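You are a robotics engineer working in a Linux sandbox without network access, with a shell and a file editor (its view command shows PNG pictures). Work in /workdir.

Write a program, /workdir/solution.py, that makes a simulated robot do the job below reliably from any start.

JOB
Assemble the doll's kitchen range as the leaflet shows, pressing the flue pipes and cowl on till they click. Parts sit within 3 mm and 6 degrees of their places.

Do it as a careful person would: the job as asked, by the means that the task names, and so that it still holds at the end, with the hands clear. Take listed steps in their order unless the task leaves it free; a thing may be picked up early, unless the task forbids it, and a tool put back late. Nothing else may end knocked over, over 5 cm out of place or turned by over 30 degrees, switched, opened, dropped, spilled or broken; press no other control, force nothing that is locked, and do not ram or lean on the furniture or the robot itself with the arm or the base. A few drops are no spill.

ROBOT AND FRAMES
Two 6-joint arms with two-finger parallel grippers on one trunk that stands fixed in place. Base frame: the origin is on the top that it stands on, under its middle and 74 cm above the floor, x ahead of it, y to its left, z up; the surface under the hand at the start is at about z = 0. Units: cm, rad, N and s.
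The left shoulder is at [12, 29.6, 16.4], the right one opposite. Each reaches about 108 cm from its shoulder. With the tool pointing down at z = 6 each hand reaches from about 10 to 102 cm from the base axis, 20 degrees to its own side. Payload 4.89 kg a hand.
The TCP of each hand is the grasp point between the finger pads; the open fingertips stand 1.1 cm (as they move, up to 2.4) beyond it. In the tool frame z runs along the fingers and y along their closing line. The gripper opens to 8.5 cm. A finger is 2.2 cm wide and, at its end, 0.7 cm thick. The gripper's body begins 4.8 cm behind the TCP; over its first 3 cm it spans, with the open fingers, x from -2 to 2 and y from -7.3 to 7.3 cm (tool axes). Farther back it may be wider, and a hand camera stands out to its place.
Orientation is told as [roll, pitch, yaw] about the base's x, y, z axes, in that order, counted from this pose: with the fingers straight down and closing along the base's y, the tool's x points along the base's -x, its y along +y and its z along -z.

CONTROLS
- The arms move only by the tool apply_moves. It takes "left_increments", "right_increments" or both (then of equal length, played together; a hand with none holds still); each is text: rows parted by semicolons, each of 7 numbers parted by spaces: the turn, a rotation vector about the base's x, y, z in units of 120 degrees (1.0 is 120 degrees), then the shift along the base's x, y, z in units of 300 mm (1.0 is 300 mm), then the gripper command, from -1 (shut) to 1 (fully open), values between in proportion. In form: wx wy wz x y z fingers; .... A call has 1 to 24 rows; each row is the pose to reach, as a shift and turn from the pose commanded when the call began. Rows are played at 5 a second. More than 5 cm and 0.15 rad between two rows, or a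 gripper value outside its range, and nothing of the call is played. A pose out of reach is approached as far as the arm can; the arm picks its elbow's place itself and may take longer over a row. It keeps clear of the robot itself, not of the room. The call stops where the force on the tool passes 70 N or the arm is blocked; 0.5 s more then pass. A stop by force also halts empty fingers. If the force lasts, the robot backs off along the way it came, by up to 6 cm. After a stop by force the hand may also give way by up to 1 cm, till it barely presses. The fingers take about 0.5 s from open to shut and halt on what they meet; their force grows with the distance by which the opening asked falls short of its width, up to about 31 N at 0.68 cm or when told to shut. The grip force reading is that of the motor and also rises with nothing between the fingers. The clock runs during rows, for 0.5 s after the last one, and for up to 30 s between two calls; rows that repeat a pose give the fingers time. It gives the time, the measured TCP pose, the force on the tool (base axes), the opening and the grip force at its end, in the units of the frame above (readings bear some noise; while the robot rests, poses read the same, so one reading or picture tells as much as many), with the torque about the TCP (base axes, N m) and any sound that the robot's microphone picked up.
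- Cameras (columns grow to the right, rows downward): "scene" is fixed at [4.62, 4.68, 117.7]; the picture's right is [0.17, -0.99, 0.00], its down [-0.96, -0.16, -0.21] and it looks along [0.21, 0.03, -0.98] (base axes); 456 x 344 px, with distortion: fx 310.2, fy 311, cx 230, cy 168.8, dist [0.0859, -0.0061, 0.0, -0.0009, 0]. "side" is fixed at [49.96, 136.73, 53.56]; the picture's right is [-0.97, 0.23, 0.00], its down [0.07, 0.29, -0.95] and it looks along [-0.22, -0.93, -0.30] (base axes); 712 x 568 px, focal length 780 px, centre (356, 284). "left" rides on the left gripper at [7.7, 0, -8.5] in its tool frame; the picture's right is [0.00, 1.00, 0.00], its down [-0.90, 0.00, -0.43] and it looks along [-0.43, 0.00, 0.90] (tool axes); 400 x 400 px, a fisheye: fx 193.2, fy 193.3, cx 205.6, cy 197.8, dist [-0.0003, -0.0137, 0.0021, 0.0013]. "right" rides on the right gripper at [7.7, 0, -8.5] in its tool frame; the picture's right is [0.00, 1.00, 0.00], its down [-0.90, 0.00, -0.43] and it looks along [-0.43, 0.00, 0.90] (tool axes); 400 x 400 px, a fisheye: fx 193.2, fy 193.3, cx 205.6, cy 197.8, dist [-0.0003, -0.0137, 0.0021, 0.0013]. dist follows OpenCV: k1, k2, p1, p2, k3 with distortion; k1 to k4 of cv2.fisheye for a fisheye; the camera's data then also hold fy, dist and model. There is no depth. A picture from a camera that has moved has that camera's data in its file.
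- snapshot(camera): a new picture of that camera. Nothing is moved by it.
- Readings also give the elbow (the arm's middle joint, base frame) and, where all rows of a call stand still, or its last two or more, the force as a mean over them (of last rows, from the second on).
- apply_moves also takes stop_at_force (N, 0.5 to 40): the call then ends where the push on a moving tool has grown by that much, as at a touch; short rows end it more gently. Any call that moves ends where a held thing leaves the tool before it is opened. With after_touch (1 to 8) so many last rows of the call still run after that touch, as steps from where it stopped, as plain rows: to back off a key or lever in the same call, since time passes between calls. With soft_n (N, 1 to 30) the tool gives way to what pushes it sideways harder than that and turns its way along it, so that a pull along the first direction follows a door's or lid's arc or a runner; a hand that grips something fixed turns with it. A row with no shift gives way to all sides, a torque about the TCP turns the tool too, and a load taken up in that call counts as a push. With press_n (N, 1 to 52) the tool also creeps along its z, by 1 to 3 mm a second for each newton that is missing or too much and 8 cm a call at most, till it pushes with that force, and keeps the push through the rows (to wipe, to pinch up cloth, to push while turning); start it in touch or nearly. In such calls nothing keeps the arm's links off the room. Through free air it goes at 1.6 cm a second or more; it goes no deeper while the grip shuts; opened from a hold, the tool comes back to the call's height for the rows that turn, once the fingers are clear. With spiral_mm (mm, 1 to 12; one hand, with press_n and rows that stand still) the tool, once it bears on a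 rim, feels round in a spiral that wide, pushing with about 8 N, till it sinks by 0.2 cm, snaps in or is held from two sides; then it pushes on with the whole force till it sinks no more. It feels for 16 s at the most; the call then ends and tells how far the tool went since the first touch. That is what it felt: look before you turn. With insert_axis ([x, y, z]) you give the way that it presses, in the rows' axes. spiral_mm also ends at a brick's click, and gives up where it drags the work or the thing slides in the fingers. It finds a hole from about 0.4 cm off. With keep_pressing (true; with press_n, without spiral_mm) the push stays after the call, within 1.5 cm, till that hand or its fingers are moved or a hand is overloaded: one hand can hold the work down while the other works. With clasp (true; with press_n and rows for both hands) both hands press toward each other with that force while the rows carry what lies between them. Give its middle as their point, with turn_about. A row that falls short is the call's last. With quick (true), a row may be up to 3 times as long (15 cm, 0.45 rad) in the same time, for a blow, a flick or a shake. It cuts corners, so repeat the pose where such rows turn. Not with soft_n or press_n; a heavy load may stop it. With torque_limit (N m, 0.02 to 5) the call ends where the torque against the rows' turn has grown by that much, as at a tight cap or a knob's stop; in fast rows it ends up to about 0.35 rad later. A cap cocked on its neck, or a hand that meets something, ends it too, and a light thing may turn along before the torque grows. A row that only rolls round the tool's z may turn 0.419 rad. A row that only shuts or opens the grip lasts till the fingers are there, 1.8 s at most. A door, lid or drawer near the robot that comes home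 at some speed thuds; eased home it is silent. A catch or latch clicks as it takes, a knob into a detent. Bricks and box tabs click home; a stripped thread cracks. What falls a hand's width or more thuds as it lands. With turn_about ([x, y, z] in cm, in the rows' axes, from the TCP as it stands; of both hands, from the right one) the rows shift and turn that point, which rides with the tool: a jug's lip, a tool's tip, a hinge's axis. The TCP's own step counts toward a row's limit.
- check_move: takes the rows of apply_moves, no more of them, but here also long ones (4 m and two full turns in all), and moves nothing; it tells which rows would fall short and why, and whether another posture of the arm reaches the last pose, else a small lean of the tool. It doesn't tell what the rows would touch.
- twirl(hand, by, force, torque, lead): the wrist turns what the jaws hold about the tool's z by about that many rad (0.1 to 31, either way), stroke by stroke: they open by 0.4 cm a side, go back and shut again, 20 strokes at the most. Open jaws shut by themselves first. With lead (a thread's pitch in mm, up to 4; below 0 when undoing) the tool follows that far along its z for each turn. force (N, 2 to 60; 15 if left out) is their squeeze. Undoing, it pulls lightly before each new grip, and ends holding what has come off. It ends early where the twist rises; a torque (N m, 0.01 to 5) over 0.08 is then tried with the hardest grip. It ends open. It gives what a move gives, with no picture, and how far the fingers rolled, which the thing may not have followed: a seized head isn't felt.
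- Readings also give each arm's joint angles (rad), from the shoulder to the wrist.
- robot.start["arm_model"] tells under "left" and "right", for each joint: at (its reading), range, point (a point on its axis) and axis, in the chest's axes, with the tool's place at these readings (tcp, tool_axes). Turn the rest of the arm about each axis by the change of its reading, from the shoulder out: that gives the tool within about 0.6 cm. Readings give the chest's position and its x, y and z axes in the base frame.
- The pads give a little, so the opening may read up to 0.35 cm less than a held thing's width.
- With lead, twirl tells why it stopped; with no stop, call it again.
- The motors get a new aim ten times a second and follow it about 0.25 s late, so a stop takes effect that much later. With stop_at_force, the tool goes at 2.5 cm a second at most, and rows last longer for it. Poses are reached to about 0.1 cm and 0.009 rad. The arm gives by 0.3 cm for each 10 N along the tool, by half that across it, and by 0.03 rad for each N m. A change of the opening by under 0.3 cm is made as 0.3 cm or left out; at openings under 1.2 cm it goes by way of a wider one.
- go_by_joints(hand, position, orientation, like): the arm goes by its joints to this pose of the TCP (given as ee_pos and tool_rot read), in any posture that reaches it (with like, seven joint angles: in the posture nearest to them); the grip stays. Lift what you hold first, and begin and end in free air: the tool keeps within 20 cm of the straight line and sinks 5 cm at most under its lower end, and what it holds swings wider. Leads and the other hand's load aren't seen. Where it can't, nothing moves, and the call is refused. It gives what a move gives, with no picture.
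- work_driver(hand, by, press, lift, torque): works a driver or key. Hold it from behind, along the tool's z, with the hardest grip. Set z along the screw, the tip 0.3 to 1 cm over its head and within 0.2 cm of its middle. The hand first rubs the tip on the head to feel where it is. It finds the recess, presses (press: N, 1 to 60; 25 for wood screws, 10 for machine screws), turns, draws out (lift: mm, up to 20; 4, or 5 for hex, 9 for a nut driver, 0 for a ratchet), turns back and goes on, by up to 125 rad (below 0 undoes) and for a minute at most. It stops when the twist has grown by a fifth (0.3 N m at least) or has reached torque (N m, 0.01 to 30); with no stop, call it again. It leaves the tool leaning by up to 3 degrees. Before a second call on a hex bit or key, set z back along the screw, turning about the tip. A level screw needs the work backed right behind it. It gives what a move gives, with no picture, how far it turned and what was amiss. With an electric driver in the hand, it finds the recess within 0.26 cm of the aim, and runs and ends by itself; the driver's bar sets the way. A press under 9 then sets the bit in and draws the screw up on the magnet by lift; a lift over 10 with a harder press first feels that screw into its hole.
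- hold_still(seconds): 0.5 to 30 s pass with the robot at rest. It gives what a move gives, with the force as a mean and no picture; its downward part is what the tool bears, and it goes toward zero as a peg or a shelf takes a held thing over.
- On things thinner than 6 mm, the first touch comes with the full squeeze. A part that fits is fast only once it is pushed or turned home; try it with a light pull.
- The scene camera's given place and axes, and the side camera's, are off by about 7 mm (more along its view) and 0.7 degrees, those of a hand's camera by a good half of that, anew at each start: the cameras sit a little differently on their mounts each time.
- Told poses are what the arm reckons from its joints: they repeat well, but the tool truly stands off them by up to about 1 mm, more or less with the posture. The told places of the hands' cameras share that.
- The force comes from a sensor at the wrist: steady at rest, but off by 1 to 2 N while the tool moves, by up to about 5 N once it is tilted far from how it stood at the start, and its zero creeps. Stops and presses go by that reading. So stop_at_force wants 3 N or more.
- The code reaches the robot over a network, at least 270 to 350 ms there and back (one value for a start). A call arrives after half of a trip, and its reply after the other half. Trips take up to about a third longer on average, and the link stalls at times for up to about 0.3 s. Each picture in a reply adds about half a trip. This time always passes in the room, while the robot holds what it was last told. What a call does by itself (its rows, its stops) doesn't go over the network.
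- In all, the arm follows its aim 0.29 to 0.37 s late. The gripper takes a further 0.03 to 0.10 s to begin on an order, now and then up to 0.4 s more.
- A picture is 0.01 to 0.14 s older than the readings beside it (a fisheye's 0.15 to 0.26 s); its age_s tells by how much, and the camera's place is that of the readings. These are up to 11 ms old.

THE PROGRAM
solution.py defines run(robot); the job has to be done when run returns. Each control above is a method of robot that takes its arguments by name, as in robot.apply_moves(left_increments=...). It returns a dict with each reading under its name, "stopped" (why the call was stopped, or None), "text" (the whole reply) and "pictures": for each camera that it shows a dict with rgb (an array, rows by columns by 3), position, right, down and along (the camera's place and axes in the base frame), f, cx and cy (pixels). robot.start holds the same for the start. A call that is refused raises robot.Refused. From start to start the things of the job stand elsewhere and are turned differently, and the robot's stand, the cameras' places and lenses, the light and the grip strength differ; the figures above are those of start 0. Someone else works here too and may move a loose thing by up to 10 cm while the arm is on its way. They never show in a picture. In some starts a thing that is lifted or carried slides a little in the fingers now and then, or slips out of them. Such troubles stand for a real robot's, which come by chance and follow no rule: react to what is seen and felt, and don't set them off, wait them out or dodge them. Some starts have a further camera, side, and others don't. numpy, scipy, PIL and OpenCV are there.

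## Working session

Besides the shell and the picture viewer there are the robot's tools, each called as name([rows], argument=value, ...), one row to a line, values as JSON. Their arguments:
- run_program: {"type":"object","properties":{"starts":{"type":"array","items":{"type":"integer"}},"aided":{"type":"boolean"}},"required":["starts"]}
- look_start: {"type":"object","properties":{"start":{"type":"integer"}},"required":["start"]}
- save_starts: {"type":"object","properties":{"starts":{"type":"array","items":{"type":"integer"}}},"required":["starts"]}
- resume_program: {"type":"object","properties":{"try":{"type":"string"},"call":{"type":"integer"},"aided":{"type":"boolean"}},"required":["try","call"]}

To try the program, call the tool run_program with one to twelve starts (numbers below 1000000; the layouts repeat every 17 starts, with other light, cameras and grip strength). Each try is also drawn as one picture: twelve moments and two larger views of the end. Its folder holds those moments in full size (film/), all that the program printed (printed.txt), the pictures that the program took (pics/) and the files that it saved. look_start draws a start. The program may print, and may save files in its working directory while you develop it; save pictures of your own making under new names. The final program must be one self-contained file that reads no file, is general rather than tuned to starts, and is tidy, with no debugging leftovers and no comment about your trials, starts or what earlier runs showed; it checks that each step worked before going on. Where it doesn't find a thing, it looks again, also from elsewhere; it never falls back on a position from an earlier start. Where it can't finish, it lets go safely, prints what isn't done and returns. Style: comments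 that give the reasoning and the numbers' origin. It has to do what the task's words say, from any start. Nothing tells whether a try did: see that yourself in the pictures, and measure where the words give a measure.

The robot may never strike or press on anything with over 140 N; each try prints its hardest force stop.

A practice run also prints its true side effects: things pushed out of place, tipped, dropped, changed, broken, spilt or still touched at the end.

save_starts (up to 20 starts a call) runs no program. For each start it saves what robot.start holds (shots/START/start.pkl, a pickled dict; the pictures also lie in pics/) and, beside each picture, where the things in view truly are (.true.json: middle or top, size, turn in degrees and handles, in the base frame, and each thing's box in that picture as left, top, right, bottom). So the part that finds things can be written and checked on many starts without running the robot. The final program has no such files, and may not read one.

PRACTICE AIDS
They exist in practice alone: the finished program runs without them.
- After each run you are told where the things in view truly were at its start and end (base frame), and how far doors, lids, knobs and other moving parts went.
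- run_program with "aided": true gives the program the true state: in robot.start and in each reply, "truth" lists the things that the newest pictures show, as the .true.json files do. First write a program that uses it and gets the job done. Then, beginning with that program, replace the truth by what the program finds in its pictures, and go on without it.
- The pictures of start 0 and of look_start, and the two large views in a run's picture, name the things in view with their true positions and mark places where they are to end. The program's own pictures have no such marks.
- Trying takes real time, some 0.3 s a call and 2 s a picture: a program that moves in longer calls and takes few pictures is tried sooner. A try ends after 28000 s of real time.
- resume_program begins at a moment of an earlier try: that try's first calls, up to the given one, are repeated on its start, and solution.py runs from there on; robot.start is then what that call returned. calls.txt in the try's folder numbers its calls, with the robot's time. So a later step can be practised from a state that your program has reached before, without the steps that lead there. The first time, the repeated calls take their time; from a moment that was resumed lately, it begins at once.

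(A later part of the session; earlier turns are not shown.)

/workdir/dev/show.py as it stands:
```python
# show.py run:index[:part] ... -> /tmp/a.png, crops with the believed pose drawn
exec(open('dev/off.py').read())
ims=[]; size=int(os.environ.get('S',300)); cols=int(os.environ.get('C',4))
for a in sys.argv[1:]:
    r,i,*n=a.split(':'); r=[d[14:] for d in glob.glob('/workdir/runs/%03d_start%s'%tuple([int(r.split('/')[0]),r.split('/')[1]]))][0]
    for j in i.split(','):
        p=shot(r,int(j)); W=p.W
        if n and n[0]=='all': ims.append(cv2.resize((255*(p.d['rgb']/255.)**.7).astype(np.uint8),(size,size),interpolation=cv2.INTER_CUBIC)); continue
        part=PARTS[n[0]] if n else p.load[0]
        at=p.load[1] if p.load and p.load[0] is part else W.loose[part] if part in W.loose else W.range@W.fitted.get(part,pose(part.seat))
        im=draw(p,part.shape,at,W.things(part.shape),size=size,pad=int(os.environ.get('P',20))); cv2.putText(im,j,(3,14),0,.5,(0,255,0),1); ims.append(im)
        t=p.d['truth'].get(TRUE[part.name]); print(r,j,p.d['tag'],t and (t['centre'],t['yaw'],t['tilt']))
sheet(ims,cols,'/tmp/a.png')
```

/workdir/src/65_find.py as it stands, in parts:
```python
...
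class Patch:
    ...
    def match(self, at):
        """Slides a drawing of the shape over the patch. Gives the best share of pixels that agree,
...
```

```bash
cd /workdir; cat > dev/brief.sh <<'E'
#!/bin/bash
# brief.sh run/start [from] [to] : compact log
f=$(ls runs/$(printf %03d ${1%/*})_start${1#*/}/log.txt)
awk -v a=${2:-0} -v b=${3:-99999} '$1>=a && $1<=b' $f | grep -Ev "${X:-TRUTH held|c[0-9]+ (load|range|host|hover|down|calibrated) }" | sed -E 's/\[[^]]*\]//g' | cut -c1-${W:-110}
E
chmod +x dev/brief.sh; dev/brief.sh 12/52 790 1700 | grep -v "True 1.2" | head -120
```

```text
 833 p91 c447 trouble the fire door did not go in
 844 p92 c451 set down True 
 856 p93 c457 inspect fire door 0.83 (0.06 0.46)
 856 p93 c457 move fire door right False (0 -1.53 1.89) 0.00 11.91 60.00
 876 p94 c466 shut 3.74 3.78 (0.60 1.10 0.10)
 894 p96 c475 probe (0.00 0.00) False -0.07   (1.40 -0.60 -1.70) 3.74
 906 p97 c481 inspect fire door 0.71 (0.14 0.99)
 906 p97 c481 move fire door left True (0 -0.90 3.38) 0.90 44.72 45.00
 940 p98 c494 shut 0.31 0.30 (2.00 0.00 1.00)
 942 p98 c495 STOP stopped in row 6 (left hand): the held thing left the tool; the commanded pose is now the m
 942 p98 c495 trouble stopped in row 6 (left hand): the held thing left the tool; the commanded pose is now th
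 951 p99 c500 inspect fire door 0.00 False
 957 p101 c504 search near fire door True
 964 p102 c506 inspect fire door 0.00 False
 970 p104 c510 search near fire door True
 979 p105 c512 inspect fire door 0.00 False
 986 p107 c516 search near fire door True
 996 p108 c518 inspect hob 0.58 (0.03 1.39)
 996 p108 c518 move hob left True (0 0 0.85) 0.30 0.60 0.00
1013 p109 c527 shut 5.81 5.80 (0.10 -1.80 0.80)
1028 p111 c536 probe (0.00 0.00) True 0.36   (-0.40 -0.40 -1.20) 5.81
1038 p112 c543 probe (-0.13 0.00) True 0.09   (0.20 -0.60 -1.20) 5.81
1051 p114 c551    TRUTH seat (-0.08 0.09 -0.08) yaw -90.00 tilt 0
1051 p114 c551 check hob 0.80  0.80 
1056 p115 c553 inspect long pipe 0.69 (0.11 0.27)
1056 p115 c553 move long pipe left True (0 0 3.40) 1.39 44.92 45.00
1074 p116 c562 shut 1.52 1.50 (2.50 0.80 1.00)
1090 p118 c571 probe (0.00 0.00) True 0.94   (-2.50 -0.60 1.50) 1.52
1102 p119 c578 probe (-0.20 0.00) True 0.15   (-2.60 -0.10 1.80) 1.52
1104 p119 c579 press -0.02 (-0.20 -0.10 4.30)  1.52
1106 p119 c580 press -0.05 (-0.60 0.40 10.70)  1.52
1107 p119 c581 SOUND (heard: snap)
1107 p119 c581 press -0.18 (0.40 -1.00 13.90) heard: snap 1.52
1109 p119 c582 press -0.23 (0.00 0.60 17.50)  1.52
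1110 p119 c583 press -0.57 (-0.10 -0.10 16.40)  1.52
1112 p119 c584 press -0.81 (-0.90 -2.70 16.80)  1.52
1114 p119 c585 press -0.91 (-1.30 0.70 20.20)  1.52
1115 p119 c586 press -1.14 (-0.70 1.00 20.90)  1.52
1125 p119 c592 STOP stopped in row 3 (left hand): the held thing left the tool; the commanded pose is now the 
1125 p119 c592 trouble stopped in row 3 (left hand): the held thing left the tool; the commanded pose is now t
1129 p120 c594 inspect brass pipe 0.72 (0.09 0.95)
1129 p120 c594 move brass pipe left False (0 0 1.86) 0.37 0.32 0.26
1153 p121 c603 shut 1.64 1.50 (0.40 -0.40 1.30)
1170 p123 c610 set down True 
1179 p124 c616 inspect brass pipe 0.69 (0.07 1.78)
1179 p124 c616 move brass pipe left True (0 0 1.86) 1.37 45.10 45.00
1196 p125 c625 shut 1.60 1.50 (-3.10 0.30 1.90)
1213 p127 c634 probe (0.00 0.00) True 0.92   (1.60 1.00 0.90) 1.56
1224 p128 c641 probe (-0.20 0.00) True 0.75   (2.20 0.50 0.20) 1.56
1233 p129 c648 probe (0.20 0.00) True 1.00   (1.90 0.30 1.60) 1.56
1243 p130 c655 probe (0.00 -0.20) True 1.05   (1.80 0.80 1.50) 1.56
1253 p131 c662 probe (0.00 0.20) True 1.09   (1.90 0.80 0.80) 1.56
1263 p132 c669 probe (-0.20 -0.20) True 1.11   (2.70 0.60 1.00) 1.56
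1273 p133 c676 probe (-0.20 0.20) True 1.17   (2.10 0.60 1.10) 1.56
1282 p134 c683 probe (0.20 -0.20) True 1.17   (2.10 1.20 1.00) 1.56
1333 p139 c719 trouble the brass pipe did not go in
1344 p140 c723 set down True 
1353 p141 c729 inspect brass pipe 0.69 (0.44 2.00)
1353 p141 c729 move brass pipe left True (0 0 1.86) 1.37 45.32 45.00
1375 p142 c739 shut 1.64 1.50 (-3.40 0.30 0.60)
1394 p144 c749 probe (0.00 0.00) True 0.98   (-2.20 -0.70 1.40) 1.64
1406 p145 c756 probe (-0.20 0.00) True 0.15   (-3.10 -0.70 1.70) 1.64
1408 p145 c757 press -0.03 (-0.10 0.10 3.70)  1.64
1409 p145 c758 press -0.06 (-0.20 0.20 8.70)  1.64
1411 p145 c759 press -0.28 (0.80 0.20 10.30)  1.52
1412 p145 c760 SOUND (heard: snap)
1412 p145 c760 press -0.43 (-1.50 0.60 12.70) heard: snap 1.52
1414 p145 c761 press -0.47 (-0.40 0.70 18.00)  1.52
1416 p145 c762 press -0.63 (-0.20 1.00 20.60)  1.52
1417 p145 c763 press -0.90 (-0.60 1.00 19.50)  1.52
1419 p145 c764 press -1.37 (-0.20 1.30 15.50)  1.56
1435 p145 c771 push True -0.05 (-0.40 -0.20 1.90)
1437 p145 c772 press -0.01 (-0.40 0.20 4.40)  0.00
1438 p145 c773 press -0.01 (-1.30 1.70 11.70)  0.00
1440 p145 c774 press -0.01 (-2.00 2.60 17.30)  0.00
1442 p145 c775 press -0.02 (-2.60 3.90 24.60)  0.00
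1443 p145 c776 press -0.02 (-2.50 5.00 29.10)  0.00
1445 p145 c777 press -0.03 (-2.70 5.70 36.30)  0.00
1457 p147 c785    TRUTH seat (-0.23 -0.10 0.03) yaw 153.00 tilt 0
1457 p147 c785 check brass pipe 0.84  0.84 
1463 p148 c787 inspect cowl 0.82 (0.15 0.29)
1463 p148 c787 move cowl left True (0 0 1.28) 0.00 0.37 0.00
1479 p149 c796 shut 2.26 2.30 (0.50 -0.20 1.80)
1493 p151 c805 probe (0.00 0.00) True 1.02   (-0.20 -0.40 1.50) 2.26
1503 p152 c812 probe (-0.20 0.00) True 1.00   (-0.50 -0.50 2.20) 2.26
1514 p153 c819 probe (0.20 0.00) True 0.97   (-0.60 0.00 1.90) 2.26
1524 p154 c826 probe (0.00 -0.20) True 1.02   (0.20 -0.20 2.00) 2.26
1534 p155 c833 probe (0.00 0.20) True 0.99   (0.10 -0.10 1.00) 2.26
1544 p156 c840 probe (-0.20 -0.20) True 1.02   (-0.40 -0.10 1.00) 2.26
1554 p157 c847 probe (-0.20 0.20) True 0.99   (-0.80 -0.20 1.40) 2.26
1564 p158 c854 probe (0.20 -0.20) True 1.01   (-0.80 -0.70 1.80) 2.22
1574 p159 c861 probe (0.20 0.20) True 1.02   (-0.40 -0.80 1.10) 2.22
1585 p160 c868 probe (-0.39 0.00) True 0.32   (0.90 -0.50 2.30) 2.22
1587 p160 c869 press -0.02 (-0.60 0.30 3.80)  2.22
1589 p160 c870 press -0.10 (-1.20 1.40 10.60)  2.22
1590 p160 c871 SOUND (heard: snap)
1590 p160 c871 press -0.19 (-0.40 0.80 13.20) heard: snap 2.22
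1592 p160 c872 press -0.19 (-1.00 0.80 17.90)  2.22
1593 p160 c873 press -0.24 (-2.10 1.30 23.90)  2.22
1595 p160 c874 press -0.47 (-2.60 1.60 24.00)  2.22
1597 p160 c875 press -0.76 (-3.50 0.90 23.90)  2.22
1598 p160 c876 press -0.97 (-3.20 1.30 23.50)  2.22
1615 p160 c883 push True 0.04 (-0.30 -0.20 1.70)
1616 p160 c884 press -0.01 (-0.30 0.10 4.10)  0.00
1618 p160 c885 press -0.03 (-1.10 1.50 11.30)  0.00
1620 p160 c886 press -0.04 (-1.70 2.10 17.10)  0.00
1621 p160 c887 press -0.04 (-2.20 2.90 24.40)  0.00
1623 p160 c888 press -0.04 (-2.00 2.10 28.70)  0.00
1625 p160 c889 press -0.04 (-3.00 2.20 33.90)  0.00
1636 p162 c897    TRUTH seat (-0.29 0.03 0.13) yaw 57.00 tilt 0
1636 p162 c897 check cowl 0.91  0.93 
1640 p163 c899 inspect pot 0.55 (0.13 36.68)
1644 p164 c901 inspect pot 0.52 (0.14 2.25)
1644 p164 c901 move pot right True (0 0 1.90) 0.00 15.38 15.00
1677 p165 c913 shut 3.08 3.10 (1.20 1.60 0.60)
1679 p166 c915 trouble no free way was found for the right arm
1688 p167 c919 set down True 
1697 p168 c925 inspect pot 0.53 (0.16 1.89)
```

```bash
cd /workdir; S=420 C=3 P=45 ./py dev/show.py 12/52:57,65,96 12/52:57,96:all 12/52:97:"fire door"
```

```text
012_start52 57 measure_load<ease_in<set_down<fit_part ([30.5, 25.0, 5.8], -177.0, 90)
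012_start52 65 measure_load<ease_in<set_down<fit_part ([30.0, 25.0, 5.7], -172.0, 90)
012_start52 96 measure_load<ease_in<set_down<fit_part ([30.5, 25.0, 5.9], -176.0, 90)
012_start52 97 look<inspect<fit_part<run ([30.5, 25.1, 3.0], 1.0, 90)
```

View /tmp/a.png

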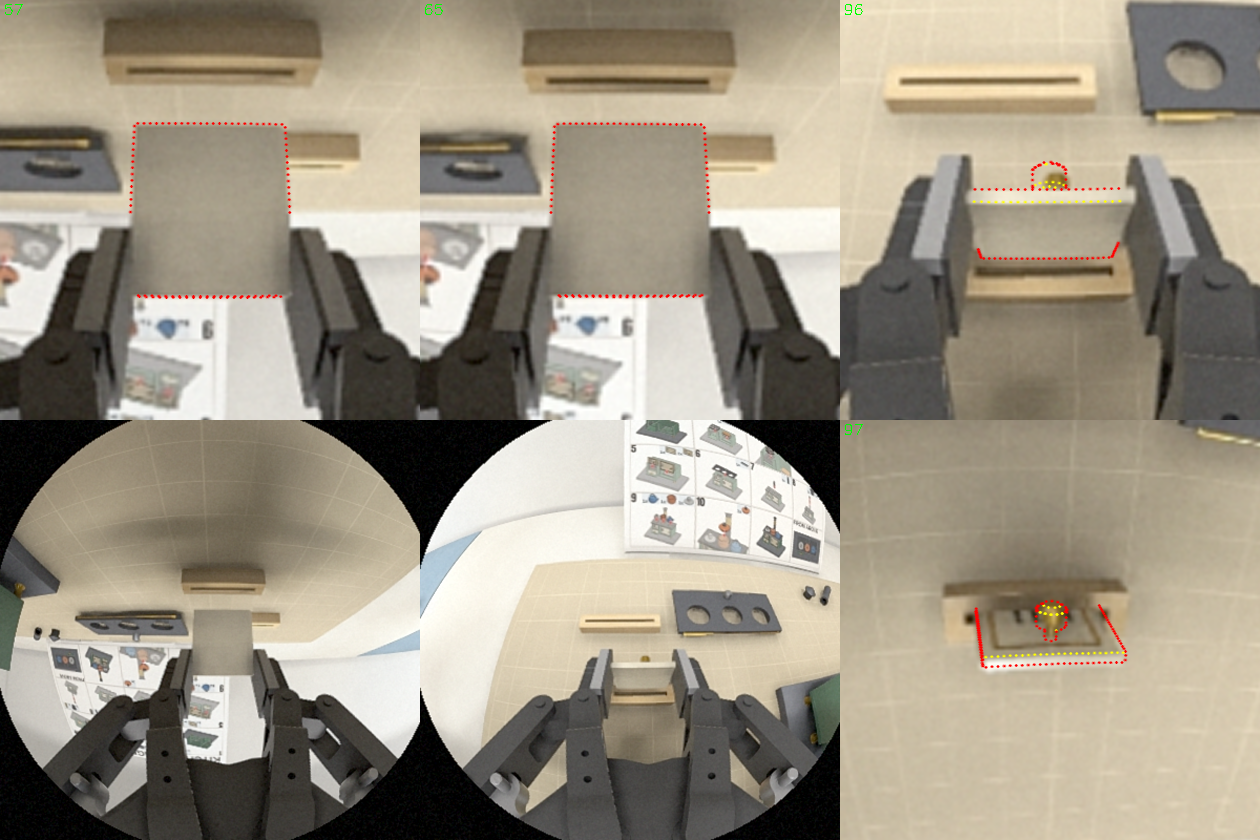

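```bash
cd /workdir; cat > dev/part.py <<'E'
# part.py run name [starts]: one compact line per move for a part
import sys,glob,re
run,name=int(sys.argv[1]),sys.argv[2]
for f in sorted(glob.glob('/workdir/runs/%03d_start*/log.txt'%run)):
    s=f.split('start')[1].split('/')[0]
    if len(sys.argv)>3 and s not in sys.argv[3:]: continue
    cur=None; out=[]
    for l in open(f):
        m=re.match(r' *(\d+) p(\d+) c(\d+) +(.*)',l)
        if not m: continue
        t,p,c,r=m.groups()
        k=re.match(r'(inspect|move) ([a-z ]+?) (\d|-|left|right)',r)
        if k: cur=k.group(2)
        if cur!=name: continue
        if r.startswith('move'): out.append('\n  %s p%s c%s '%(t,p,c)+re.sub(r'(\d\.\d)\d',r'\1',r[6+len(name):]))
        elif r.startswith('shut'): out.append('w'+r.split()[1])
        elif r.startswith('probe'): k=re.match(r'probe \((\S+) (\S+)\) (\w+) (\S+)',r); out.append(k.group(4))
        elif r.startswith('trouble'): out.append('!p%s '%p+re.sub(r'stopped in row \d+ \(\w+ hand\): ','',r[8:])[:26])
        elif r.startswith('TRUTH seat'): out.append('SEAT'+r[10:])
        elif r.startswith('check'): out.append('chk'+r[6+len(name):].split('[')[0])
        elif r.startswith('SOUND'): out.append(r[13:-1])
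        elif 'SLID' in r: out.append('SLID(p%s)'%p)
        elif r.startswith('inspect') and float(r[9+len(name):].split()[0])<.33: out.append('insp?p'+p)
        elif r.startswith('set down'): out.append('down')
        elif r.startswith('push'): out.append(' '.join(r.split()[:3]))
    txt=' '.join(out).split('\n'); n=int(__import__('os').environ.get('N',5))
    print(s+':'+'\n'.join(txt[:n+1])+(' ...%d more'%(len(txt)-n-1) if len(txt)>n+1 else ''))
E
./py dev/part.py 12 "fire door"
```

```text
51:
  641 p71 c312 right False (0 -1.5 1.8) 0.0 27.0 45.0 w3.75 SLID(p73) 1.05 1.05 1.06 1.04 1.09 1.05 1.08 1.10 1.05 !p82 the fire door did not go i down 
  790 p84 c397 right False (0 -1.5 1.8) 0.3 27.0 45.0 w3.75 SLID(p86) 0.93 0.95 0.98 0.94 1.00 1.04 1.05 1.07 1.06 !p95 the fire door did not go i down 
  940 p97 c482 right False (0 -1.5 1.8) 0.6 42.0 30.0 w3.75 SLID(p100) 1.75 1.78 1.78 1.75 0.60 1.78 0.60 
  1052 p107 c548 right True (0 -0.9 3.3) 0.9 45.3 45.0 !p108 the fire door is no longer 
  1068 p109 c554 right True (0 -0.9 3.3) 0.9 45.8 45.0 !p110 the fire door is no longer  ...2 more
52:
  432 p54 c202 right False (0 -1.5 1.8) 0.3 27.0 45.0 w3.74 1.27 1.23 1.24 1.23 1.21 1.24 1.21 1.22 1.25 !p65 the fire door did not go i down 
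  574 p67 c287 right False (0 -1.5 1.8) 0.0 24.9 45.0 w3.74 1.24 1.25 1.26 1.26 1.23 1.26 1.26 1.28 1.26 !p78 the fire door did not go i down 
  714 p80 c372 right False (0 -1.5 1.8) 0.6 25.2 45.0 w3.74 1.23 1.23 1.24 1.23 1.26 1.26 1.26 1.28 1.24 !p91 the fire door did not go i down 
  856 p93 c457 right False (0 -1.5 1.8) 0.0 11.9 60.0 w3.74 -0.07 
  906 p97 c481 left True (0 -0.9 3.3) 0.9 44.7 45.0 w0.31 !p98 the held thing left the to insp?p99 insp?p102 insp?p105
54:
  571 p63 c255 right False (0 -1.5 1.8) 1.3 41.0 30.0 w3.75 SLID(p65) 1.01 1.01 1.04 1.05 1.05 1.07 1.07 1.11 1.11 !p74 the fire door did not go i down 
  727 p76 c342 right False (0 -1.5 1.8) 0.6 41.0 30.0 w3.75 SLID(p78) 0.99 1.00 1.01 1.01 1.03 1.01 1.03 1.05 1.02 !p87 the fire door did not go i down 
  883 p89 c429 right False (0 -1.5 1.8) 0.6 41.1 30.0 w3.75 1.20 1.19 1.17 SLID(p95) 1.13 1.13 1.14 1.12 1.11 1.11 !p100 the fire door did not go i down 
  1043 p102 c517 right False (0 -1.5 1.8) 0.6 26.1 45.0 w3.75 SLID(p104) -0.08 insp?p106 insp?p109 insp?p112 insp?p115
55:
58:
  603 p68 c244 left False (0 -1.5 1.8) 0.3 40.6 30.0 w3.76 SLID(p70) 1.17 1.22 1.17 1.20 1.22 1.19 1.20 0.16 insp?p79 !p95 the fire door was not foun !p109 the fire door was not foun !p123 the fire door was not foun insp?p138 !p154 the fire door was not foun !p168 the fire door was not foun !p182 the fire door was not foun !p196 the fire door was not foun
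59:
  661 p72 c305 right False (0 -1.5 1.8) 0.3 42.0 30.0 w3.76 SLID(p74) 1.44 1.46 1.44 1.44 1.49 1.44 1.45 0.26 insp?p83 !p100 no grasp was found for the insp?p102 insp?p106 insp?p113 insp?p116
60:
  581 p68 c259 left False (0 -1.5 1.8) 0.0 26.6 45.0 w3.76 1.11 1.11 1.12 1.14 1.14 1.17 1.15 1.16 1.15 !p79 the fire door did not go i down 
  718 p81 c344 left False (0 -1.5 1.8) 0.3 26.6 45.0 w3.76 SLID(p83) 1.14 1.15 1.16 1.12 1.13 1.13 1.13 1.12 -0.02 insp?p93 insp?p96 !p112 the fire door was not foun insp?p127 insp?p144 insp?p161 !p177 the fire door was not foun insp?p192
61:
  856 p82 c347 left False (0 -1.5 1.8) 0.3 42.4 30.0 w3.76 1.12 1.13 1.12 1.14 1.16 1.14 1.17 1.16 1.15 !p93 the fire door did not go i SLID(p94) down 
  1015 p95 c436 left False (0 -1.5 1.8) 0.3 26.1 45.0 w3.76 SLID(p97) 1.14 1.15 1.13 1.15 1.16 1.13 1.18 1.10 1.15 !p106 the fire door did not go i
62:
  490 p58 c223 left False (0 -1.5 1.8) 0.3 42.1 30.0 w3.77 SLID(p60) 1.03 1.02 1.02 1.03 1.03 1.05 1.02 1.03 1.00 !p69 the fire door did not go i down 
  652 p71 c311 left False (0 -1.5 1.8) 0.3 27.1 45.0 w3.77 1.19 1.22 1.23 1.24 1.26 1.25 1.27 1.26 1.28 !p82 the fire door did not go i down 
  793 p84 c396 left False (0 -1.5 1.8) 0.6 42.2 30.0 w3.77 SLID(p86) 1.18 1.15 1.18 1.18 1.19 1.18 1.17 1.12 -0.08 
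  926 p96 c476 left True (0 -0.9 3.3) 0.9 46.5 45.0 !p97 the fire door is no longer 
  940 p98 c482 left True (0 -0.9 3.3) 0.9 47.2 45.0 !p99 the fire door is no longer  ...2 more
64:
  983 p101 c453 right False (0 -1.5 1.8) 1.3 12.4 60.0 w3.76 1.14 1.15 1.14 SLID(p107) 0.55 
  1076 p108 c500 right True (0 -0.9 3.3) 0.9 44.3 45.0 !p109 the fire door is no longer 
  1090 p110 c506 right True (0 -0.9 3.3) 0.9 43.3 45.0 w0.00 !p111 the fire door was not grip 
  1126 p112 c521 right True (0 -0.9 3.3) 1.6 42.6 45.0 !p113 the fire door is no longer 
  1143 p114 c528 right True (0 -0.9 3.3) 1.6 42.4 45.0 w0.00 !p115 the fire door was not grip  ...3 more
66:
  473 p62 c231 right False (0 -1.5 1.8) 0.0 26.8 45.0 w3.74 1.14 1.16 1.18 1.19 1.17 1.20 1.20 1.21 1.22 !p73 the fire door did not go i down 
  616 p75 c317 right False (0 -1.5 1.8) 0.0 26.9 45.0 w3.74 SLID(p78) 1.19 1.17 1.17 1.19 1.16 1.17 1.18 1.20 1.16 !p86 the fire door did not go i down 
  770 p88 c405 right False (0 -1.5 1.8) 0.3 41.7 30.0 w3.74 1.31 1.27 1.29 1.30 1.33 1.30 1.33 1.33 0.11 insp?p100 insp?p117 !p133 the fire door was not foun !p147 the fire door was not foun !p161 the fire door was not foun !p175 the fire door was not foun
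67:!p75 no grasp was found for the !p76 no grasp was found for the !p77 no grasp was found for the !p78 no grasp was found for the !p79 no grasp was found for the !p80 no grasp was found for the !p81 no grasp was found for the !p82 no grasp was found for the
```

```bash
cd /workdir; S=320 C=4 P=40 ./py dev/show.py 12/62:86,94 "12/62:95,97:fire door" 12/54:104 "12/54:106:fire door" 12/58:77 "12/58:79:fire door" 12/64:107 "12/64:108,109:fire door" "12/52:99:fire door"
```

```text
012_start62 86 measure_load<take<fit_part<run ([44.7, 37.9, 5.3], 86.0, 91)
012_start62 94 measure_load<ease_in<set_down<fit_part ([37.6, 31.9, 5.7], 178.0, 90)
012_start62 95 measure_load<ease_in<set_down<fit_part ([37.2, 32.0, 5.7], 177.0, 91)
012_start62 97 take<fit_part<run<run ([37.8, 31.9, 2.1], 180.0, 90)
012_start54 104 measure_load<take<fit_part<run ([41.5, 33.1, 5.3], -165.0, 89)
012_start54 106 look<inspect<fit_part<run ([37.2, 31.9, 2.1], 1.0, 90)
012_start58 77 measure_load<ease_in<set_down<fit_part ([29.5, 20.1, 5.7], -163.0, 89)
012_start58 79 look<inspect<fit_part<run ([29.5, 20.1, 3.0], -179.0, 90)
012_start64 107 measure_load<ease_in<set_down<fit_part ([38.4, 27.0, 5.8], -164.0, 90)
012_start64 108 look<inspect<fit_part<run ([35.0, 27.0, 2.2], -180.0, 90)
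012_start64 109 take<fit_part<run<run ([35.0, 27.0, 2.2], -180.0, 90)
012_start52 99 look<inspect<fit_part<run ([30.4, 24.7, 3.0], 1.0, 90)
```

View /tmp/a.png

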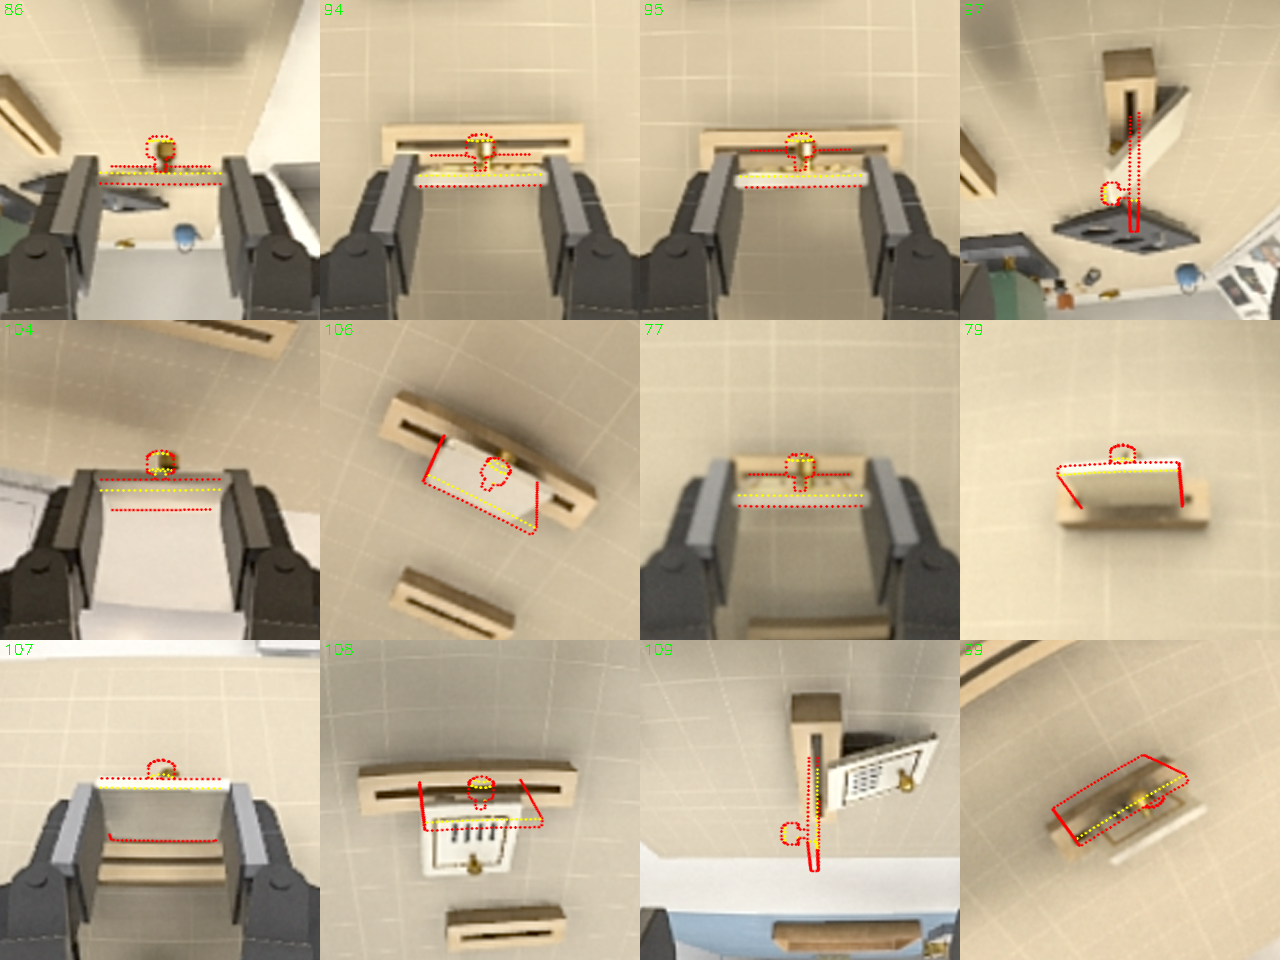

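```bash
cd /workdir; cat > /tmp/s.py <<'E'
import glob,re,numpy as np
for f in sorted(glob.glob('/workdir/runs/012_start*/log.txt')):
    s=f.split('start')[1].split('/')[0]; cur=None; prev=None; slid=False; out=[]; n=0
    for l in open(f):
        m=re.match(r' *(\d+) p(\d+) c(\d+) +(.*)',l)
        if not m: continue
        t,p,c,r=m.groups()
        k=re.match(r'move ([a-z ]+?) (left|right)',r)
        if k: cur=k.group(1); prev=None; slid=False; n+=1; first=True
        if r.startswith('TRUTH held'):
            k=re.match(r'TRUTH held \((.*?)\) tool \((.*?)\) tilt (\S+) (\S+)',r); e=np.array(k.group(1).split(),float)
            if not slid and (np.linalg.norm(e)>0.3 or abs(float(k.group(3))-float(k.group(4)))>5): out.append('%s p%s %s tilt %s/%s'%(cur,p,k.group(1),k.group(3),k.group(4))); slid=True; pend=True
        if 'SLID' in r:
            out.append('S:%s p%s'%(cur[:6],p)); slid=True
        if 'left the tool' in r and r.startswith('STOP'): out.append('LEFT %s p%s'%(cur,p))
        if 'SOUND' in r and 'snap' not in r: out.append(r)
    print(s,n,'; '.join(out)[:900])
E
./py /tmp/s.py
```

```text
51 37 ash pan p48 -0.01 0.00 0.14 tilt 1/9; S:fire d p73; S:fire d p86; S:fire d p100; LEFT long pipe p148; S:cover p261
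52 41 LEFT fire door p98; hob p111 0.04 0.00 -0.45 tilt 0/0; S:hob p111; LEFT long pipe p119; brass pipe p138 -0.07 0.12 -0.31 tilt 1/0
54 16 S:fire d p65; S:fire d p78; S:fire d p95; fire door p104 -0.34 -0.02 0.11 tilt 89/90; S:fire d p104; LEFT long pipe p128; S:pot p149; S:pot p150
55 2 
58 23 S:coal p48; ash pan p58 -0.38 -0.17 -0.02 tilt 0/1; S:fire d p70; S:hob p199; SOUND (heard: thud); LEFT long pipe p208; S:brass  p212; SOUND (heard: thud); SOUND (heard: thud); pot p241 0.16 0.23 0.12 tilt 0/1; LEFT pot p245; S:pot p250; cover p268 0.37 0.07 0.05 tilt 0/0; S:cover p268
59 16 coal p41 -0.14 -0.14 -0.16 tilt 3/10; S:fire d p74; LEFT long pipe p130
60 26 S:fire d p83; S:pot p251; S:pot p256; S:cover p295; S:cover p298
61 8 LEFT oven door p68; S:fire d p94; S:fire d p97; LEFT fire door p106
62 44 S:fire d p60; S:fire d p86; S:kettle p268; S:kettle p269; lid p285 0.35 0.02 0.38 tilt 49/0
64 31 S:loaf t p32; SOUND (heard: thud); LEFT coal p60; LEFT ash pan p82; S:fire d p107; LEFT hob p123; LEFT hob p126; LEFT long pipe p138; S:pot p180; S:pot p181; S:cover p201
66 31 fire door p78 -0.12 -0.01 -0.32 tilt 90/90; S:fire d p78; long pipe p186 -0.04 -0.02 -0.44 tilt 90/102; SOUND (heard: thud); SOUND (heard: thud); SOUND (heard: thud)
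67 29 S:loaf t p45; S:coal p51; ash pan p57 0.18 0.01 -0.27 tilt 0/5; LEFT long pipe p97; S:brass  p103; S:brass  p105; S:brass  p106; SOUND (heard: thud); pot p118 -0.02 0.04 0.12 tilt 25/19; cover p167 0.09 0.06 0.32 tilt 3/0; S:cover p167; S:cover p169; kettle p206 0.04 0.17 0.26 tilt 1/0
```

```bash
cd /workdir; for p in grate "loaf tin" coal "ash pan" "oven door" hob; do echo "== $p"; N=3 ./py dev/part.py 12 "$p" | tr -d '\n' | sed -E 's/([0-9]{2}:)/\n\1/g; s/ c[0-9]+ / /g; s/ +/ /g' | cut -c1-330; echo; done
```

```text
== grate

51: 132 p24 right True (-1.9 0 1.0) 0.3 0.5 0.0 w0.28 -0.02 SEAT (0.01 0.05 0.03) yaw 0.00 tilt 0 chk 0.78 
52: 133 p24 right True (-1.9 0 1.0) 0.3 0.7 0.0 w0.27 0.02 SEAT (-0.04 0.02 0.05) yaw 90.00 tilt 0 chk 0.70 
54: 136 p24 right True (-1.9 0 1.0) 0.3 0.2 0.0 w0.28 0.00 SEAT (0.02 0.03 0.04) yaw -90.00 tilt 0 chk 0.74 
55: 127 p24 right True (-1.9 0 1.0) 0.3 0.7 0.0 w0.28 0.04 SEAT (-0.05 0.12 0.04) yaw -90.00 tilt 0 chk 0.70 
58: 133 p24 right False (-1.9 0 1.0) 1.0 7.9 14.9 w0.29 down 187 p28 right True (-1.9 0 1.0) 0.3 1.0 0.0 w0.29 0.02 SEAT (-0.03 0.04 0.08) yaw 180.00 tilt 0 chk 0.70 
59: 131 p24 right True (-1.9 0 1.0) 0.3 12.2 0.0 w0.27 -0.01 SEAT (0.14 0.09 0.06) yaw 0.00 tilt 0 chk 0.75 
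60: 134 p25 right False (-1.9 0 1.0) 1.3 41.2 59.9 w0.00 !p26 the grate was not gripped 180 p29 right False (-1.9 0 1.0) 1.0 11.4 14.9 w0.29 down 235 p33 right True (-1.9 0 1.0) 0.3 0.9 0.0 w0.29 0.03 SEAT (0.04 0.10 0.05) yaw -91.00 tilt 0 chk 0.62 
61: 129 p24 right True (-1.9 0 1.0) 0.3 0.4 0.0 w0.27 0.02 SEAT (0.04 0.08 0.06) yaw -90.00 tilt 0 chk 0.71 
62: 130 p24 right True (-1.9 0 1.0) 0.3 1.2 0.0 w0.27 0.08 SEAT (0.07 0.14 0.06) yaw 90.00 tilt 0 chk 0.77 
64: 134 p24 right True (-1.9 0 1.0) 0.3 0.1 0.0 w0.26 0.02 SEAT (0.02 0.09 0.06) yaw 90.00 tilt 0 chk 0.71 
66: 129 p24 right True (-1.9 0 1.0) 0.3 14.1 0.0 w0.27 -0.03 SEAT (-0.03 -0.02 0.05) yaw 0.00 tilt 0 chk 0.65 
67: 126 p24 right False (-1.9 0 1.0) 1.0 15.2 15.0 w0.29 !p26 no free way was found for down 168 p28 right False (-1.9 0 1.0) 1.0 15.3 14.9 w0.29 !p30 no free way was found for down 216 p32 right False (-1.9 0 1.0) 1.0 15.1 15.0 w0.00 !p33 the grate was not gripped insp?p34 ...1 more

== loaf tin

51: 194 p30 right False (0 0 0.9) 1.6 14.4 14.9 w4.08 down 246 p34 right True (0 0 1.1) 0.3 0.5 20.0 w2.27 0.06 SEAT (-0.01 -0.11 0.13) yaw -90.00 tilt 0 chk 0.67 
52: 195 p30 right True (0 0 1.1) 0.3 0.4 20.0 w2.30 -0.02 SEAT (-0.15 0.15 0.16) yaw 90.00 tilt 0 chk 0.62 
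54: 195 p30 right True (0 0 1.1) 0.3 0.7 20.0 w2.27 -0.02 SEAT (-0.13 0.02 0.15) yaw 91.00 tilt 0 chk 0.71 
55: 187 p30 right False (0 0 0.9) 2.3 46.1 44.9 w4.12 !p31 the right arm fell short
58:!p34 no grasp was found for the !p38 no grasp was found for the !p39 no grasp was found for the !p40 no grasp was found for the !p41 no grasp was found for the !p42 no grasp was found for the insp?p43
59: 193 p32 right True (0 0 1.1) 0.3 0.5 20.0 w2.28 0.13 SEAT (-0.07 -0.10 0.14) yaw 89.00 tilt 0 chk 0.70 
60: 290 p39 right False (0 0 1.1) 1.0 30.2 29.9 !p40 the loaf tin is no longer insp?p41 321 p44 right True (0 0 1.1) 1.3 14.9 24.8 w2.32 -0.10 SEAT (-0.18 0.11 0.12) yaw 89.00 tilt 0 chk 0.66 
61: 189 p30 right True (0 0 1.1) 0.3 3.1 20.0 w2.31 0.29 0.30 0.31 0.32 0.36 0.31 0.36 0.32 0.35 0.48 0.35 0.39 0.79 !p45 the loaf tin did not go in down 458 p47 right True (0 0 1.1) 0.3 4.3 20.0 w2.31 0.19 SEAT (-0.04 -0.11 0.19) yaw 90.00 tilt 0 chk 0.64 
62: 190 p30 right True (0 0 1.1) 0.3 11.3 20.0 w2.31 0.07 SEAT (-0.01 -0.08 0.15) yaw 89.00 tilt 0 chk 0.70 
64: 192 p30 right True (0 0 1.1) 0.3 6.4 20.0 w2.31 SLID(p32) 0.43 0.46 0.49 0.50 0.50 0.48 0.50 0.52 0.49 0.52 0.50 0.51 0.51 !p45 the loaf tin did not go in down 454 p48 right True (0 0 1.1) 0.3 1.4 20.0 w2.31 0.01 SEAT (-0.13 0.21 0.15) yaw 89.00 tilt 0 chk 0.72 
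66: 194 p32 right True (0 0 1.1) 0.3 0.1 20.0 w2.26 0.10 SEAT (-0.06 0.10 0.15) yaw 90.00 tilt 0 chk 0.61 
67: 324 p43 right True (0 0 1.1) 1.3 0.2 20.0 w2.33 SLID(p45) 0.00 SEAT (-0.13 -0.06 0.17) yaw -90.00 tilt 0 chk 0.70 

== coal

51: 311 p40 right True (0 0 0.8) 1.0 0.0 25.0 w3.15 -0.13 SEAT (-0.17 0.08 0.04) yaw 81.00 tilt 0 chk 0.50 
52: 253 p36 right True (0 0 0.8) 1.0 3.0 25.0 w3.16 -0.08 SEAT (-0.24 0.24 0.05) yaw -123.00 tilt 0 chk 0.49 
54: 255 p36 right False (0 0 0.8) 1.3 32.6 30.0 w3.19 !p38 no free way was found for down 309 p40 right False (0 0 0.8) 1.3 46.0 45.0 w3.16 down 362 p44 right True (0 0 0.8) 1.0 0.2 25.0 w3.16 -0.07 SEAT (0.13 0.22 0.06) yaw -159.00 tilt 0 chk 0.40 
55:
58: 383 p46 right True (0 0 0.8) 1.0 0.2 25.0 w3.19 SLID(p48) 0.23 0.15 SEAT (-0.08 0.14 0.10) yaw 160.00 tilt 0 chk 0.49 
59: 262 p39 right True (0 0 0.8) 1.0 11.0 25.0 w3.08 -0.07 SEAT (0.21 0.16 0.03) yaw 91.00 tilt 0 chk 0.47 
60: 382 p50 left True (0 0 0.8) 1.0 21.1 25.0 w3.17 -0.09 SEAT (-0.05 0.14 0.05) yaw 55.00 tilt 0 chk 0.47 
61: 517 p53 right True (0 0 0.8) 1.0 0.1 25.0 w3.16 -0.06 SEAT (-0.03 0.16 0.05) yaw -34.00 tilt 0 chk 0.40 
62: 250 p36 right False (0 0 0.8) 1.3 15.6 45.0 w3.16 down 311 p40 right True (0 0 0.8) 1.0 0.1 25.0 w3.16 -0.03 SEAT (0.30 -0.12 0.06) yaw 170.00 tilt 0 chk 0.47 
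64: 513 p54 right False (0 0 0.8) 0.6 14.8 14.8 w3.20 down 565 p58 right True (0 0 0.8) 1.0 0.1 25.0 w3.14 thud !p60 the held thing left the to insp?p61 619 p66 right False (0 0 0.8) 1.3 60.2 30.1 w3.20 down ...2 more
66: 250 p38 right True (0 0 0.8) 1.0 0.2 25.0 w3.16 -0.13 SEAT (-0.01 0.09 0.05) yaw 167.00 tilt 0 chk 0.45 
67: 387 p49 right True (0 0 0.8) 1.0 0.2 25.0 w3.19 SLID(p51) -0.06 SEAT (-0.17 0.09 0.08) yaw -95.00 tilt 0 chk 0.47 

== ash pan

51: 367 p46 right True (-1.2 0 0.8) 2.3 9.5 0.0 w0.93 4.30 4.36 4.39 4.39 4.14 4.23 4.02 4.41 4.39 !p57 the ash pan did not go in down 512 p59 right True (-1.2 0 0.8) 1.6 0.9 0.0 w0.93 -0.02 push True 0.08 SEAT (-0.07 -0.00 0.00) yaw -90.00 tilt 0 chk 0.75 
52: 307 p42 right True (-0.1 0 1.2) 0.0 14.4 15.0 w3.47 0.03 push True 0.14 SEAT (-0.16 0.01 -0.00) yaw -90.00 tilt 0 chk 0.81 
54: 415 p50 right True (-0.1 0 1.2) 0.6 0.5 0.0 w3.47 -0.01 push True 0.09 SEAT (-0.05 -0.03 -0.01) yaw -90.00 tilt 0 chk 0.82 
55:
58:insp?p53 465 p56 right True (-0.1 0 1.2) 0.0 16.0 15.0 w3.44 -0.02 push True -0.01 SEAT (-0.03 -0.03 0.04) yaw -90.00 tilt 0 chk 0.79 
59: 317 p45 right False (3.8 0 0.9) 0.5 3.4 0.1 w3.50 !p46 the ash pan was not grippe 361 p49 right False (3.8 0 0.9) 0.5 1.2 0.1 w3.46 !p50 the ash pan was not grippe 393 p51 right False (3.8 0 0.9) 0.8 0.9 0.1 w3.46 !p52 the ash pan was not grippe ...5 more
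60: 452 p56 left True (-0.1 0 1.2) 0.0 14.1 15.0 w3.44 -0.00 push True -0.03 SEAT (0.05 0.04 -0.01) yaw -90.00 tilt 0 chk 0.84 
61: 572 p59 right True (-0.1 0 1.2) 0.6 0.8 0.0 w3.43 -0.06 push True 0.07 SEAT (-0.05 -0.02 -0.01) yaw -90.00 tilt 0 chk 0.76 
62: 365 p46 right True (-0.1 0 1.2) 0.0 14.2 15.0 w3.47 0.03 push True 0.10 SEAT (-0.12 0.14 0.01) yaw -90.00 tilt 0 chk 0.82 
64: 778 p80 right True (-1.2 0 0.8) 2.3 14.6 15.0 w0.92 !p82 the held thing left the to insp?p83 828 p86 right True (-0.1 0 1.2) 0.0 14.9 15.0 w3.46 3.03 2.95 3.35 0.06 push True 0.16 SEAT (-0.08 -0.08 -0.01) yaw -90.00 tilt 0 chk 0.81 
66: 312 p45 right True (-0.1 0 1.2) 0.6 6.4 0.0 w3.51 3.05 3.18 3.34 1.07 push True 0.09 SEAT (-0.03 -0.09 -0.03) yaw -91.00 tilt 0 chk 0.78 
67: 439 p55 right True (-0.1 0 1.2) 0.6 6.9 0.0 w3.48 3.24 3.26 3.26 2.40 3.43 2.88 3.35 0.37 push True 0.04 SEAT (0.00 -0.14 -0.03) yaw -91.00 tilt 0 chk 0.78 

== oven door

51: 584 p65 right True (0 0 5.2) 0.0 0.6 0.0 w0.33 0.10 SEAT (-0.03 -0.04 -0.01) yaw -91.00 tilt 0 chk 0.70 
52: 377 p48 right True (0 0 5.2) 0.0 1.5 0.0 w0.31 0.05 SEAT (0.11 0.04 0.00) yaw -90.00 tilt 0 chk 0.80 
54: 492 p56 right True (0 0 5.2) 0.0 0.9 0.0 w0.31 5.55 1.05 push True -0.13 SEAT (-0.02 0.01 -0.06) yaw -90.00 tilt 0 chk 0.78 
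55:
58: 546 p62 right True (0 0 5.2) 0.0 0.7 0.0 w0.32 0.09 SEAT (0.03 0.03 0.01) yaw -90.00 tilt 0 chk 0.64 
59: 597 p65 right True (0 0 5.2) 0.0 0.4 0.0 w0.30 5.66 0.11 SEAT (-0.00 -0.02 0.03) yaw -90.00 tilt 0 chk 0.78 
60: 524 p62 left True (0 0 5.2) 0.0 5.6 0.0 w0.35 0.13 SEAT (0.01 -0.03 0.00) yaw -90.00 tilt 0 chk 0.81 
61: 656 p67 right True (0 0 5.2) 0.0 3.4 0.0 w0.32 !p68 the held thing left the to insp?p69 insp?p72 !p75 no grasp was found for the !p76 no grasp was found for the !p77 no grasp was found for the insp?p78 !p81 no grasp was found for the
62: 433 p52 right True (0 0 5.2) 0.0 1.1 0.0 w0.31 0.06 SEAT (0.02 0.06 0.00) yaw -90.00 tilt 0 chk 0.83 
64: 927 p95 right True (0 0 5.2) 0.0 2.9 0.0 w0.33 0.05 SEAT (0.10 0.09 -0.03) yaw -90.00 tilt 0 chk 0.78 
66: 415 p56 right True (0 0 5.2) 0.0 1.0 0.0 w0.31 0.09 SEAT (0.14 -0.05 0.01) yaw -91.00 tilt 0 chk 0.69 
67: 571 p68 right True (0 0 5.2) 0.0 0.8 0.0 w0.32 5.47 1.06 push True -0.08 SEAT (0.01 0.03 -0.01) yaw -90.00 tilt 0 chk 0.70 

== hob

51: 1190 p119 right True (0 0 0.8) 0.3 0.5 0.0 w5.80 0.06 SEAT (0.01 0.01 -0.07) yaw -91.00 tilt 0 chk 0.79 
52: 996 p108 left True (0 0 0.8) 0.3 0.6 0.0 w5.81 SLID(p111) 0.36 0.09 SEAT (-0.08 0.09 -0.08) yaw -90.00 tilt 0 chk 0.80 
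54: 1156 p118 right True (0 0 0.8) 0.3 0.3 0.0 w5.80 0.17 SEAT (-0.04 0.00 -0.09) yaw -90.00 tilt 0 chk 0.84 
55:
58: 1542 p197 right True (0 0 0.8) 0.3 0.3 0.0 w5.79 SLID(p199) 0.41 0.13 SEAT (-0.02 0.04 -0.06) yaw -90.00 tilt 0 chk 0.78 
59: 988 p119 left True (0 0 0.8) 0.3 0.6 0.0 w5.81 0.46 0.05 SEAT (-0.10 -0.02 -0.03) yaw -90.00 tilt 0 chk 0.78 
60: 1502 p195 left True (0 0 0.8) 0.3 0.2 0.0 w5.79 0.43 0.04 SEAT (-0.16 -0.04 -0.10) yaw -90.00 tilt 0 chk 0.84 
61:
62: 1024 p109 right True (0 0 0.8) 0.3 0.4 0.0 w5.81 0.44 0.10 SEAT (-0.06 0.06 -0.05) yaw -90.00 tilt 0 chk 0.82 
64: 1256 p122 left True (0 0 0.8) 0.3 0.1 0.0 w5.81 !p123 the held thing left the to 1295 p125 left True (0 0 0.8) 0.3 0.7 0.0 w5.81 !p126 the held thing left the to 1330 p128 left True (0 0 0.8) 0.6 0.5 0.0 w5.81 0.02 SEAT (-0.09 -0.02 -0.08) yaw -90.00 tilt 0 chk 0.83 
66: 1412 p176 right True (0 0 0.8) 0.3 0.9 0.0 w5.81 0.49 0.13 SEAT (-0.10 0.05 -0.05) yaw -91.00 tilt 0 chk 0.78 
67: 928 p83 right True (0 0 0.8) 0.3 0.4 0.0 w5.80 0.07 SEAT (-0.00 0.02 -0.07) yaw -90.00 tilt 0 chk 0.80 
```

```bash
cd /workdir; S=400 C=3 P=8 ./py dev/show.py "12/59:45,46,50:ash pan" "12/52:113,114,115:hob"
```

```text
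012_start59 45 look<inspect<fit_part<run ([28.5, 4.1, 1.8], 115.0, 0)
012_start59 46 take<fit_part<run<run ([28.5, 4.1, 1.8], 115.0, 0)
012_start59 50 take<fit_part<run<run ([28.4, 4.1, 1.8], 115.0, 0)
012_start52 113 look<check<fit_part<run ([25.1, 2.1, 9.8], -90.0, 0)
012_start52 114 look<check<fit_part<run ([25.1, 2.1, 9.8], -90.0, 0)
012_start52 115 look<inspect<fit_part<run ([25.1, 2.1, 9.8], -90.0, 0)
```

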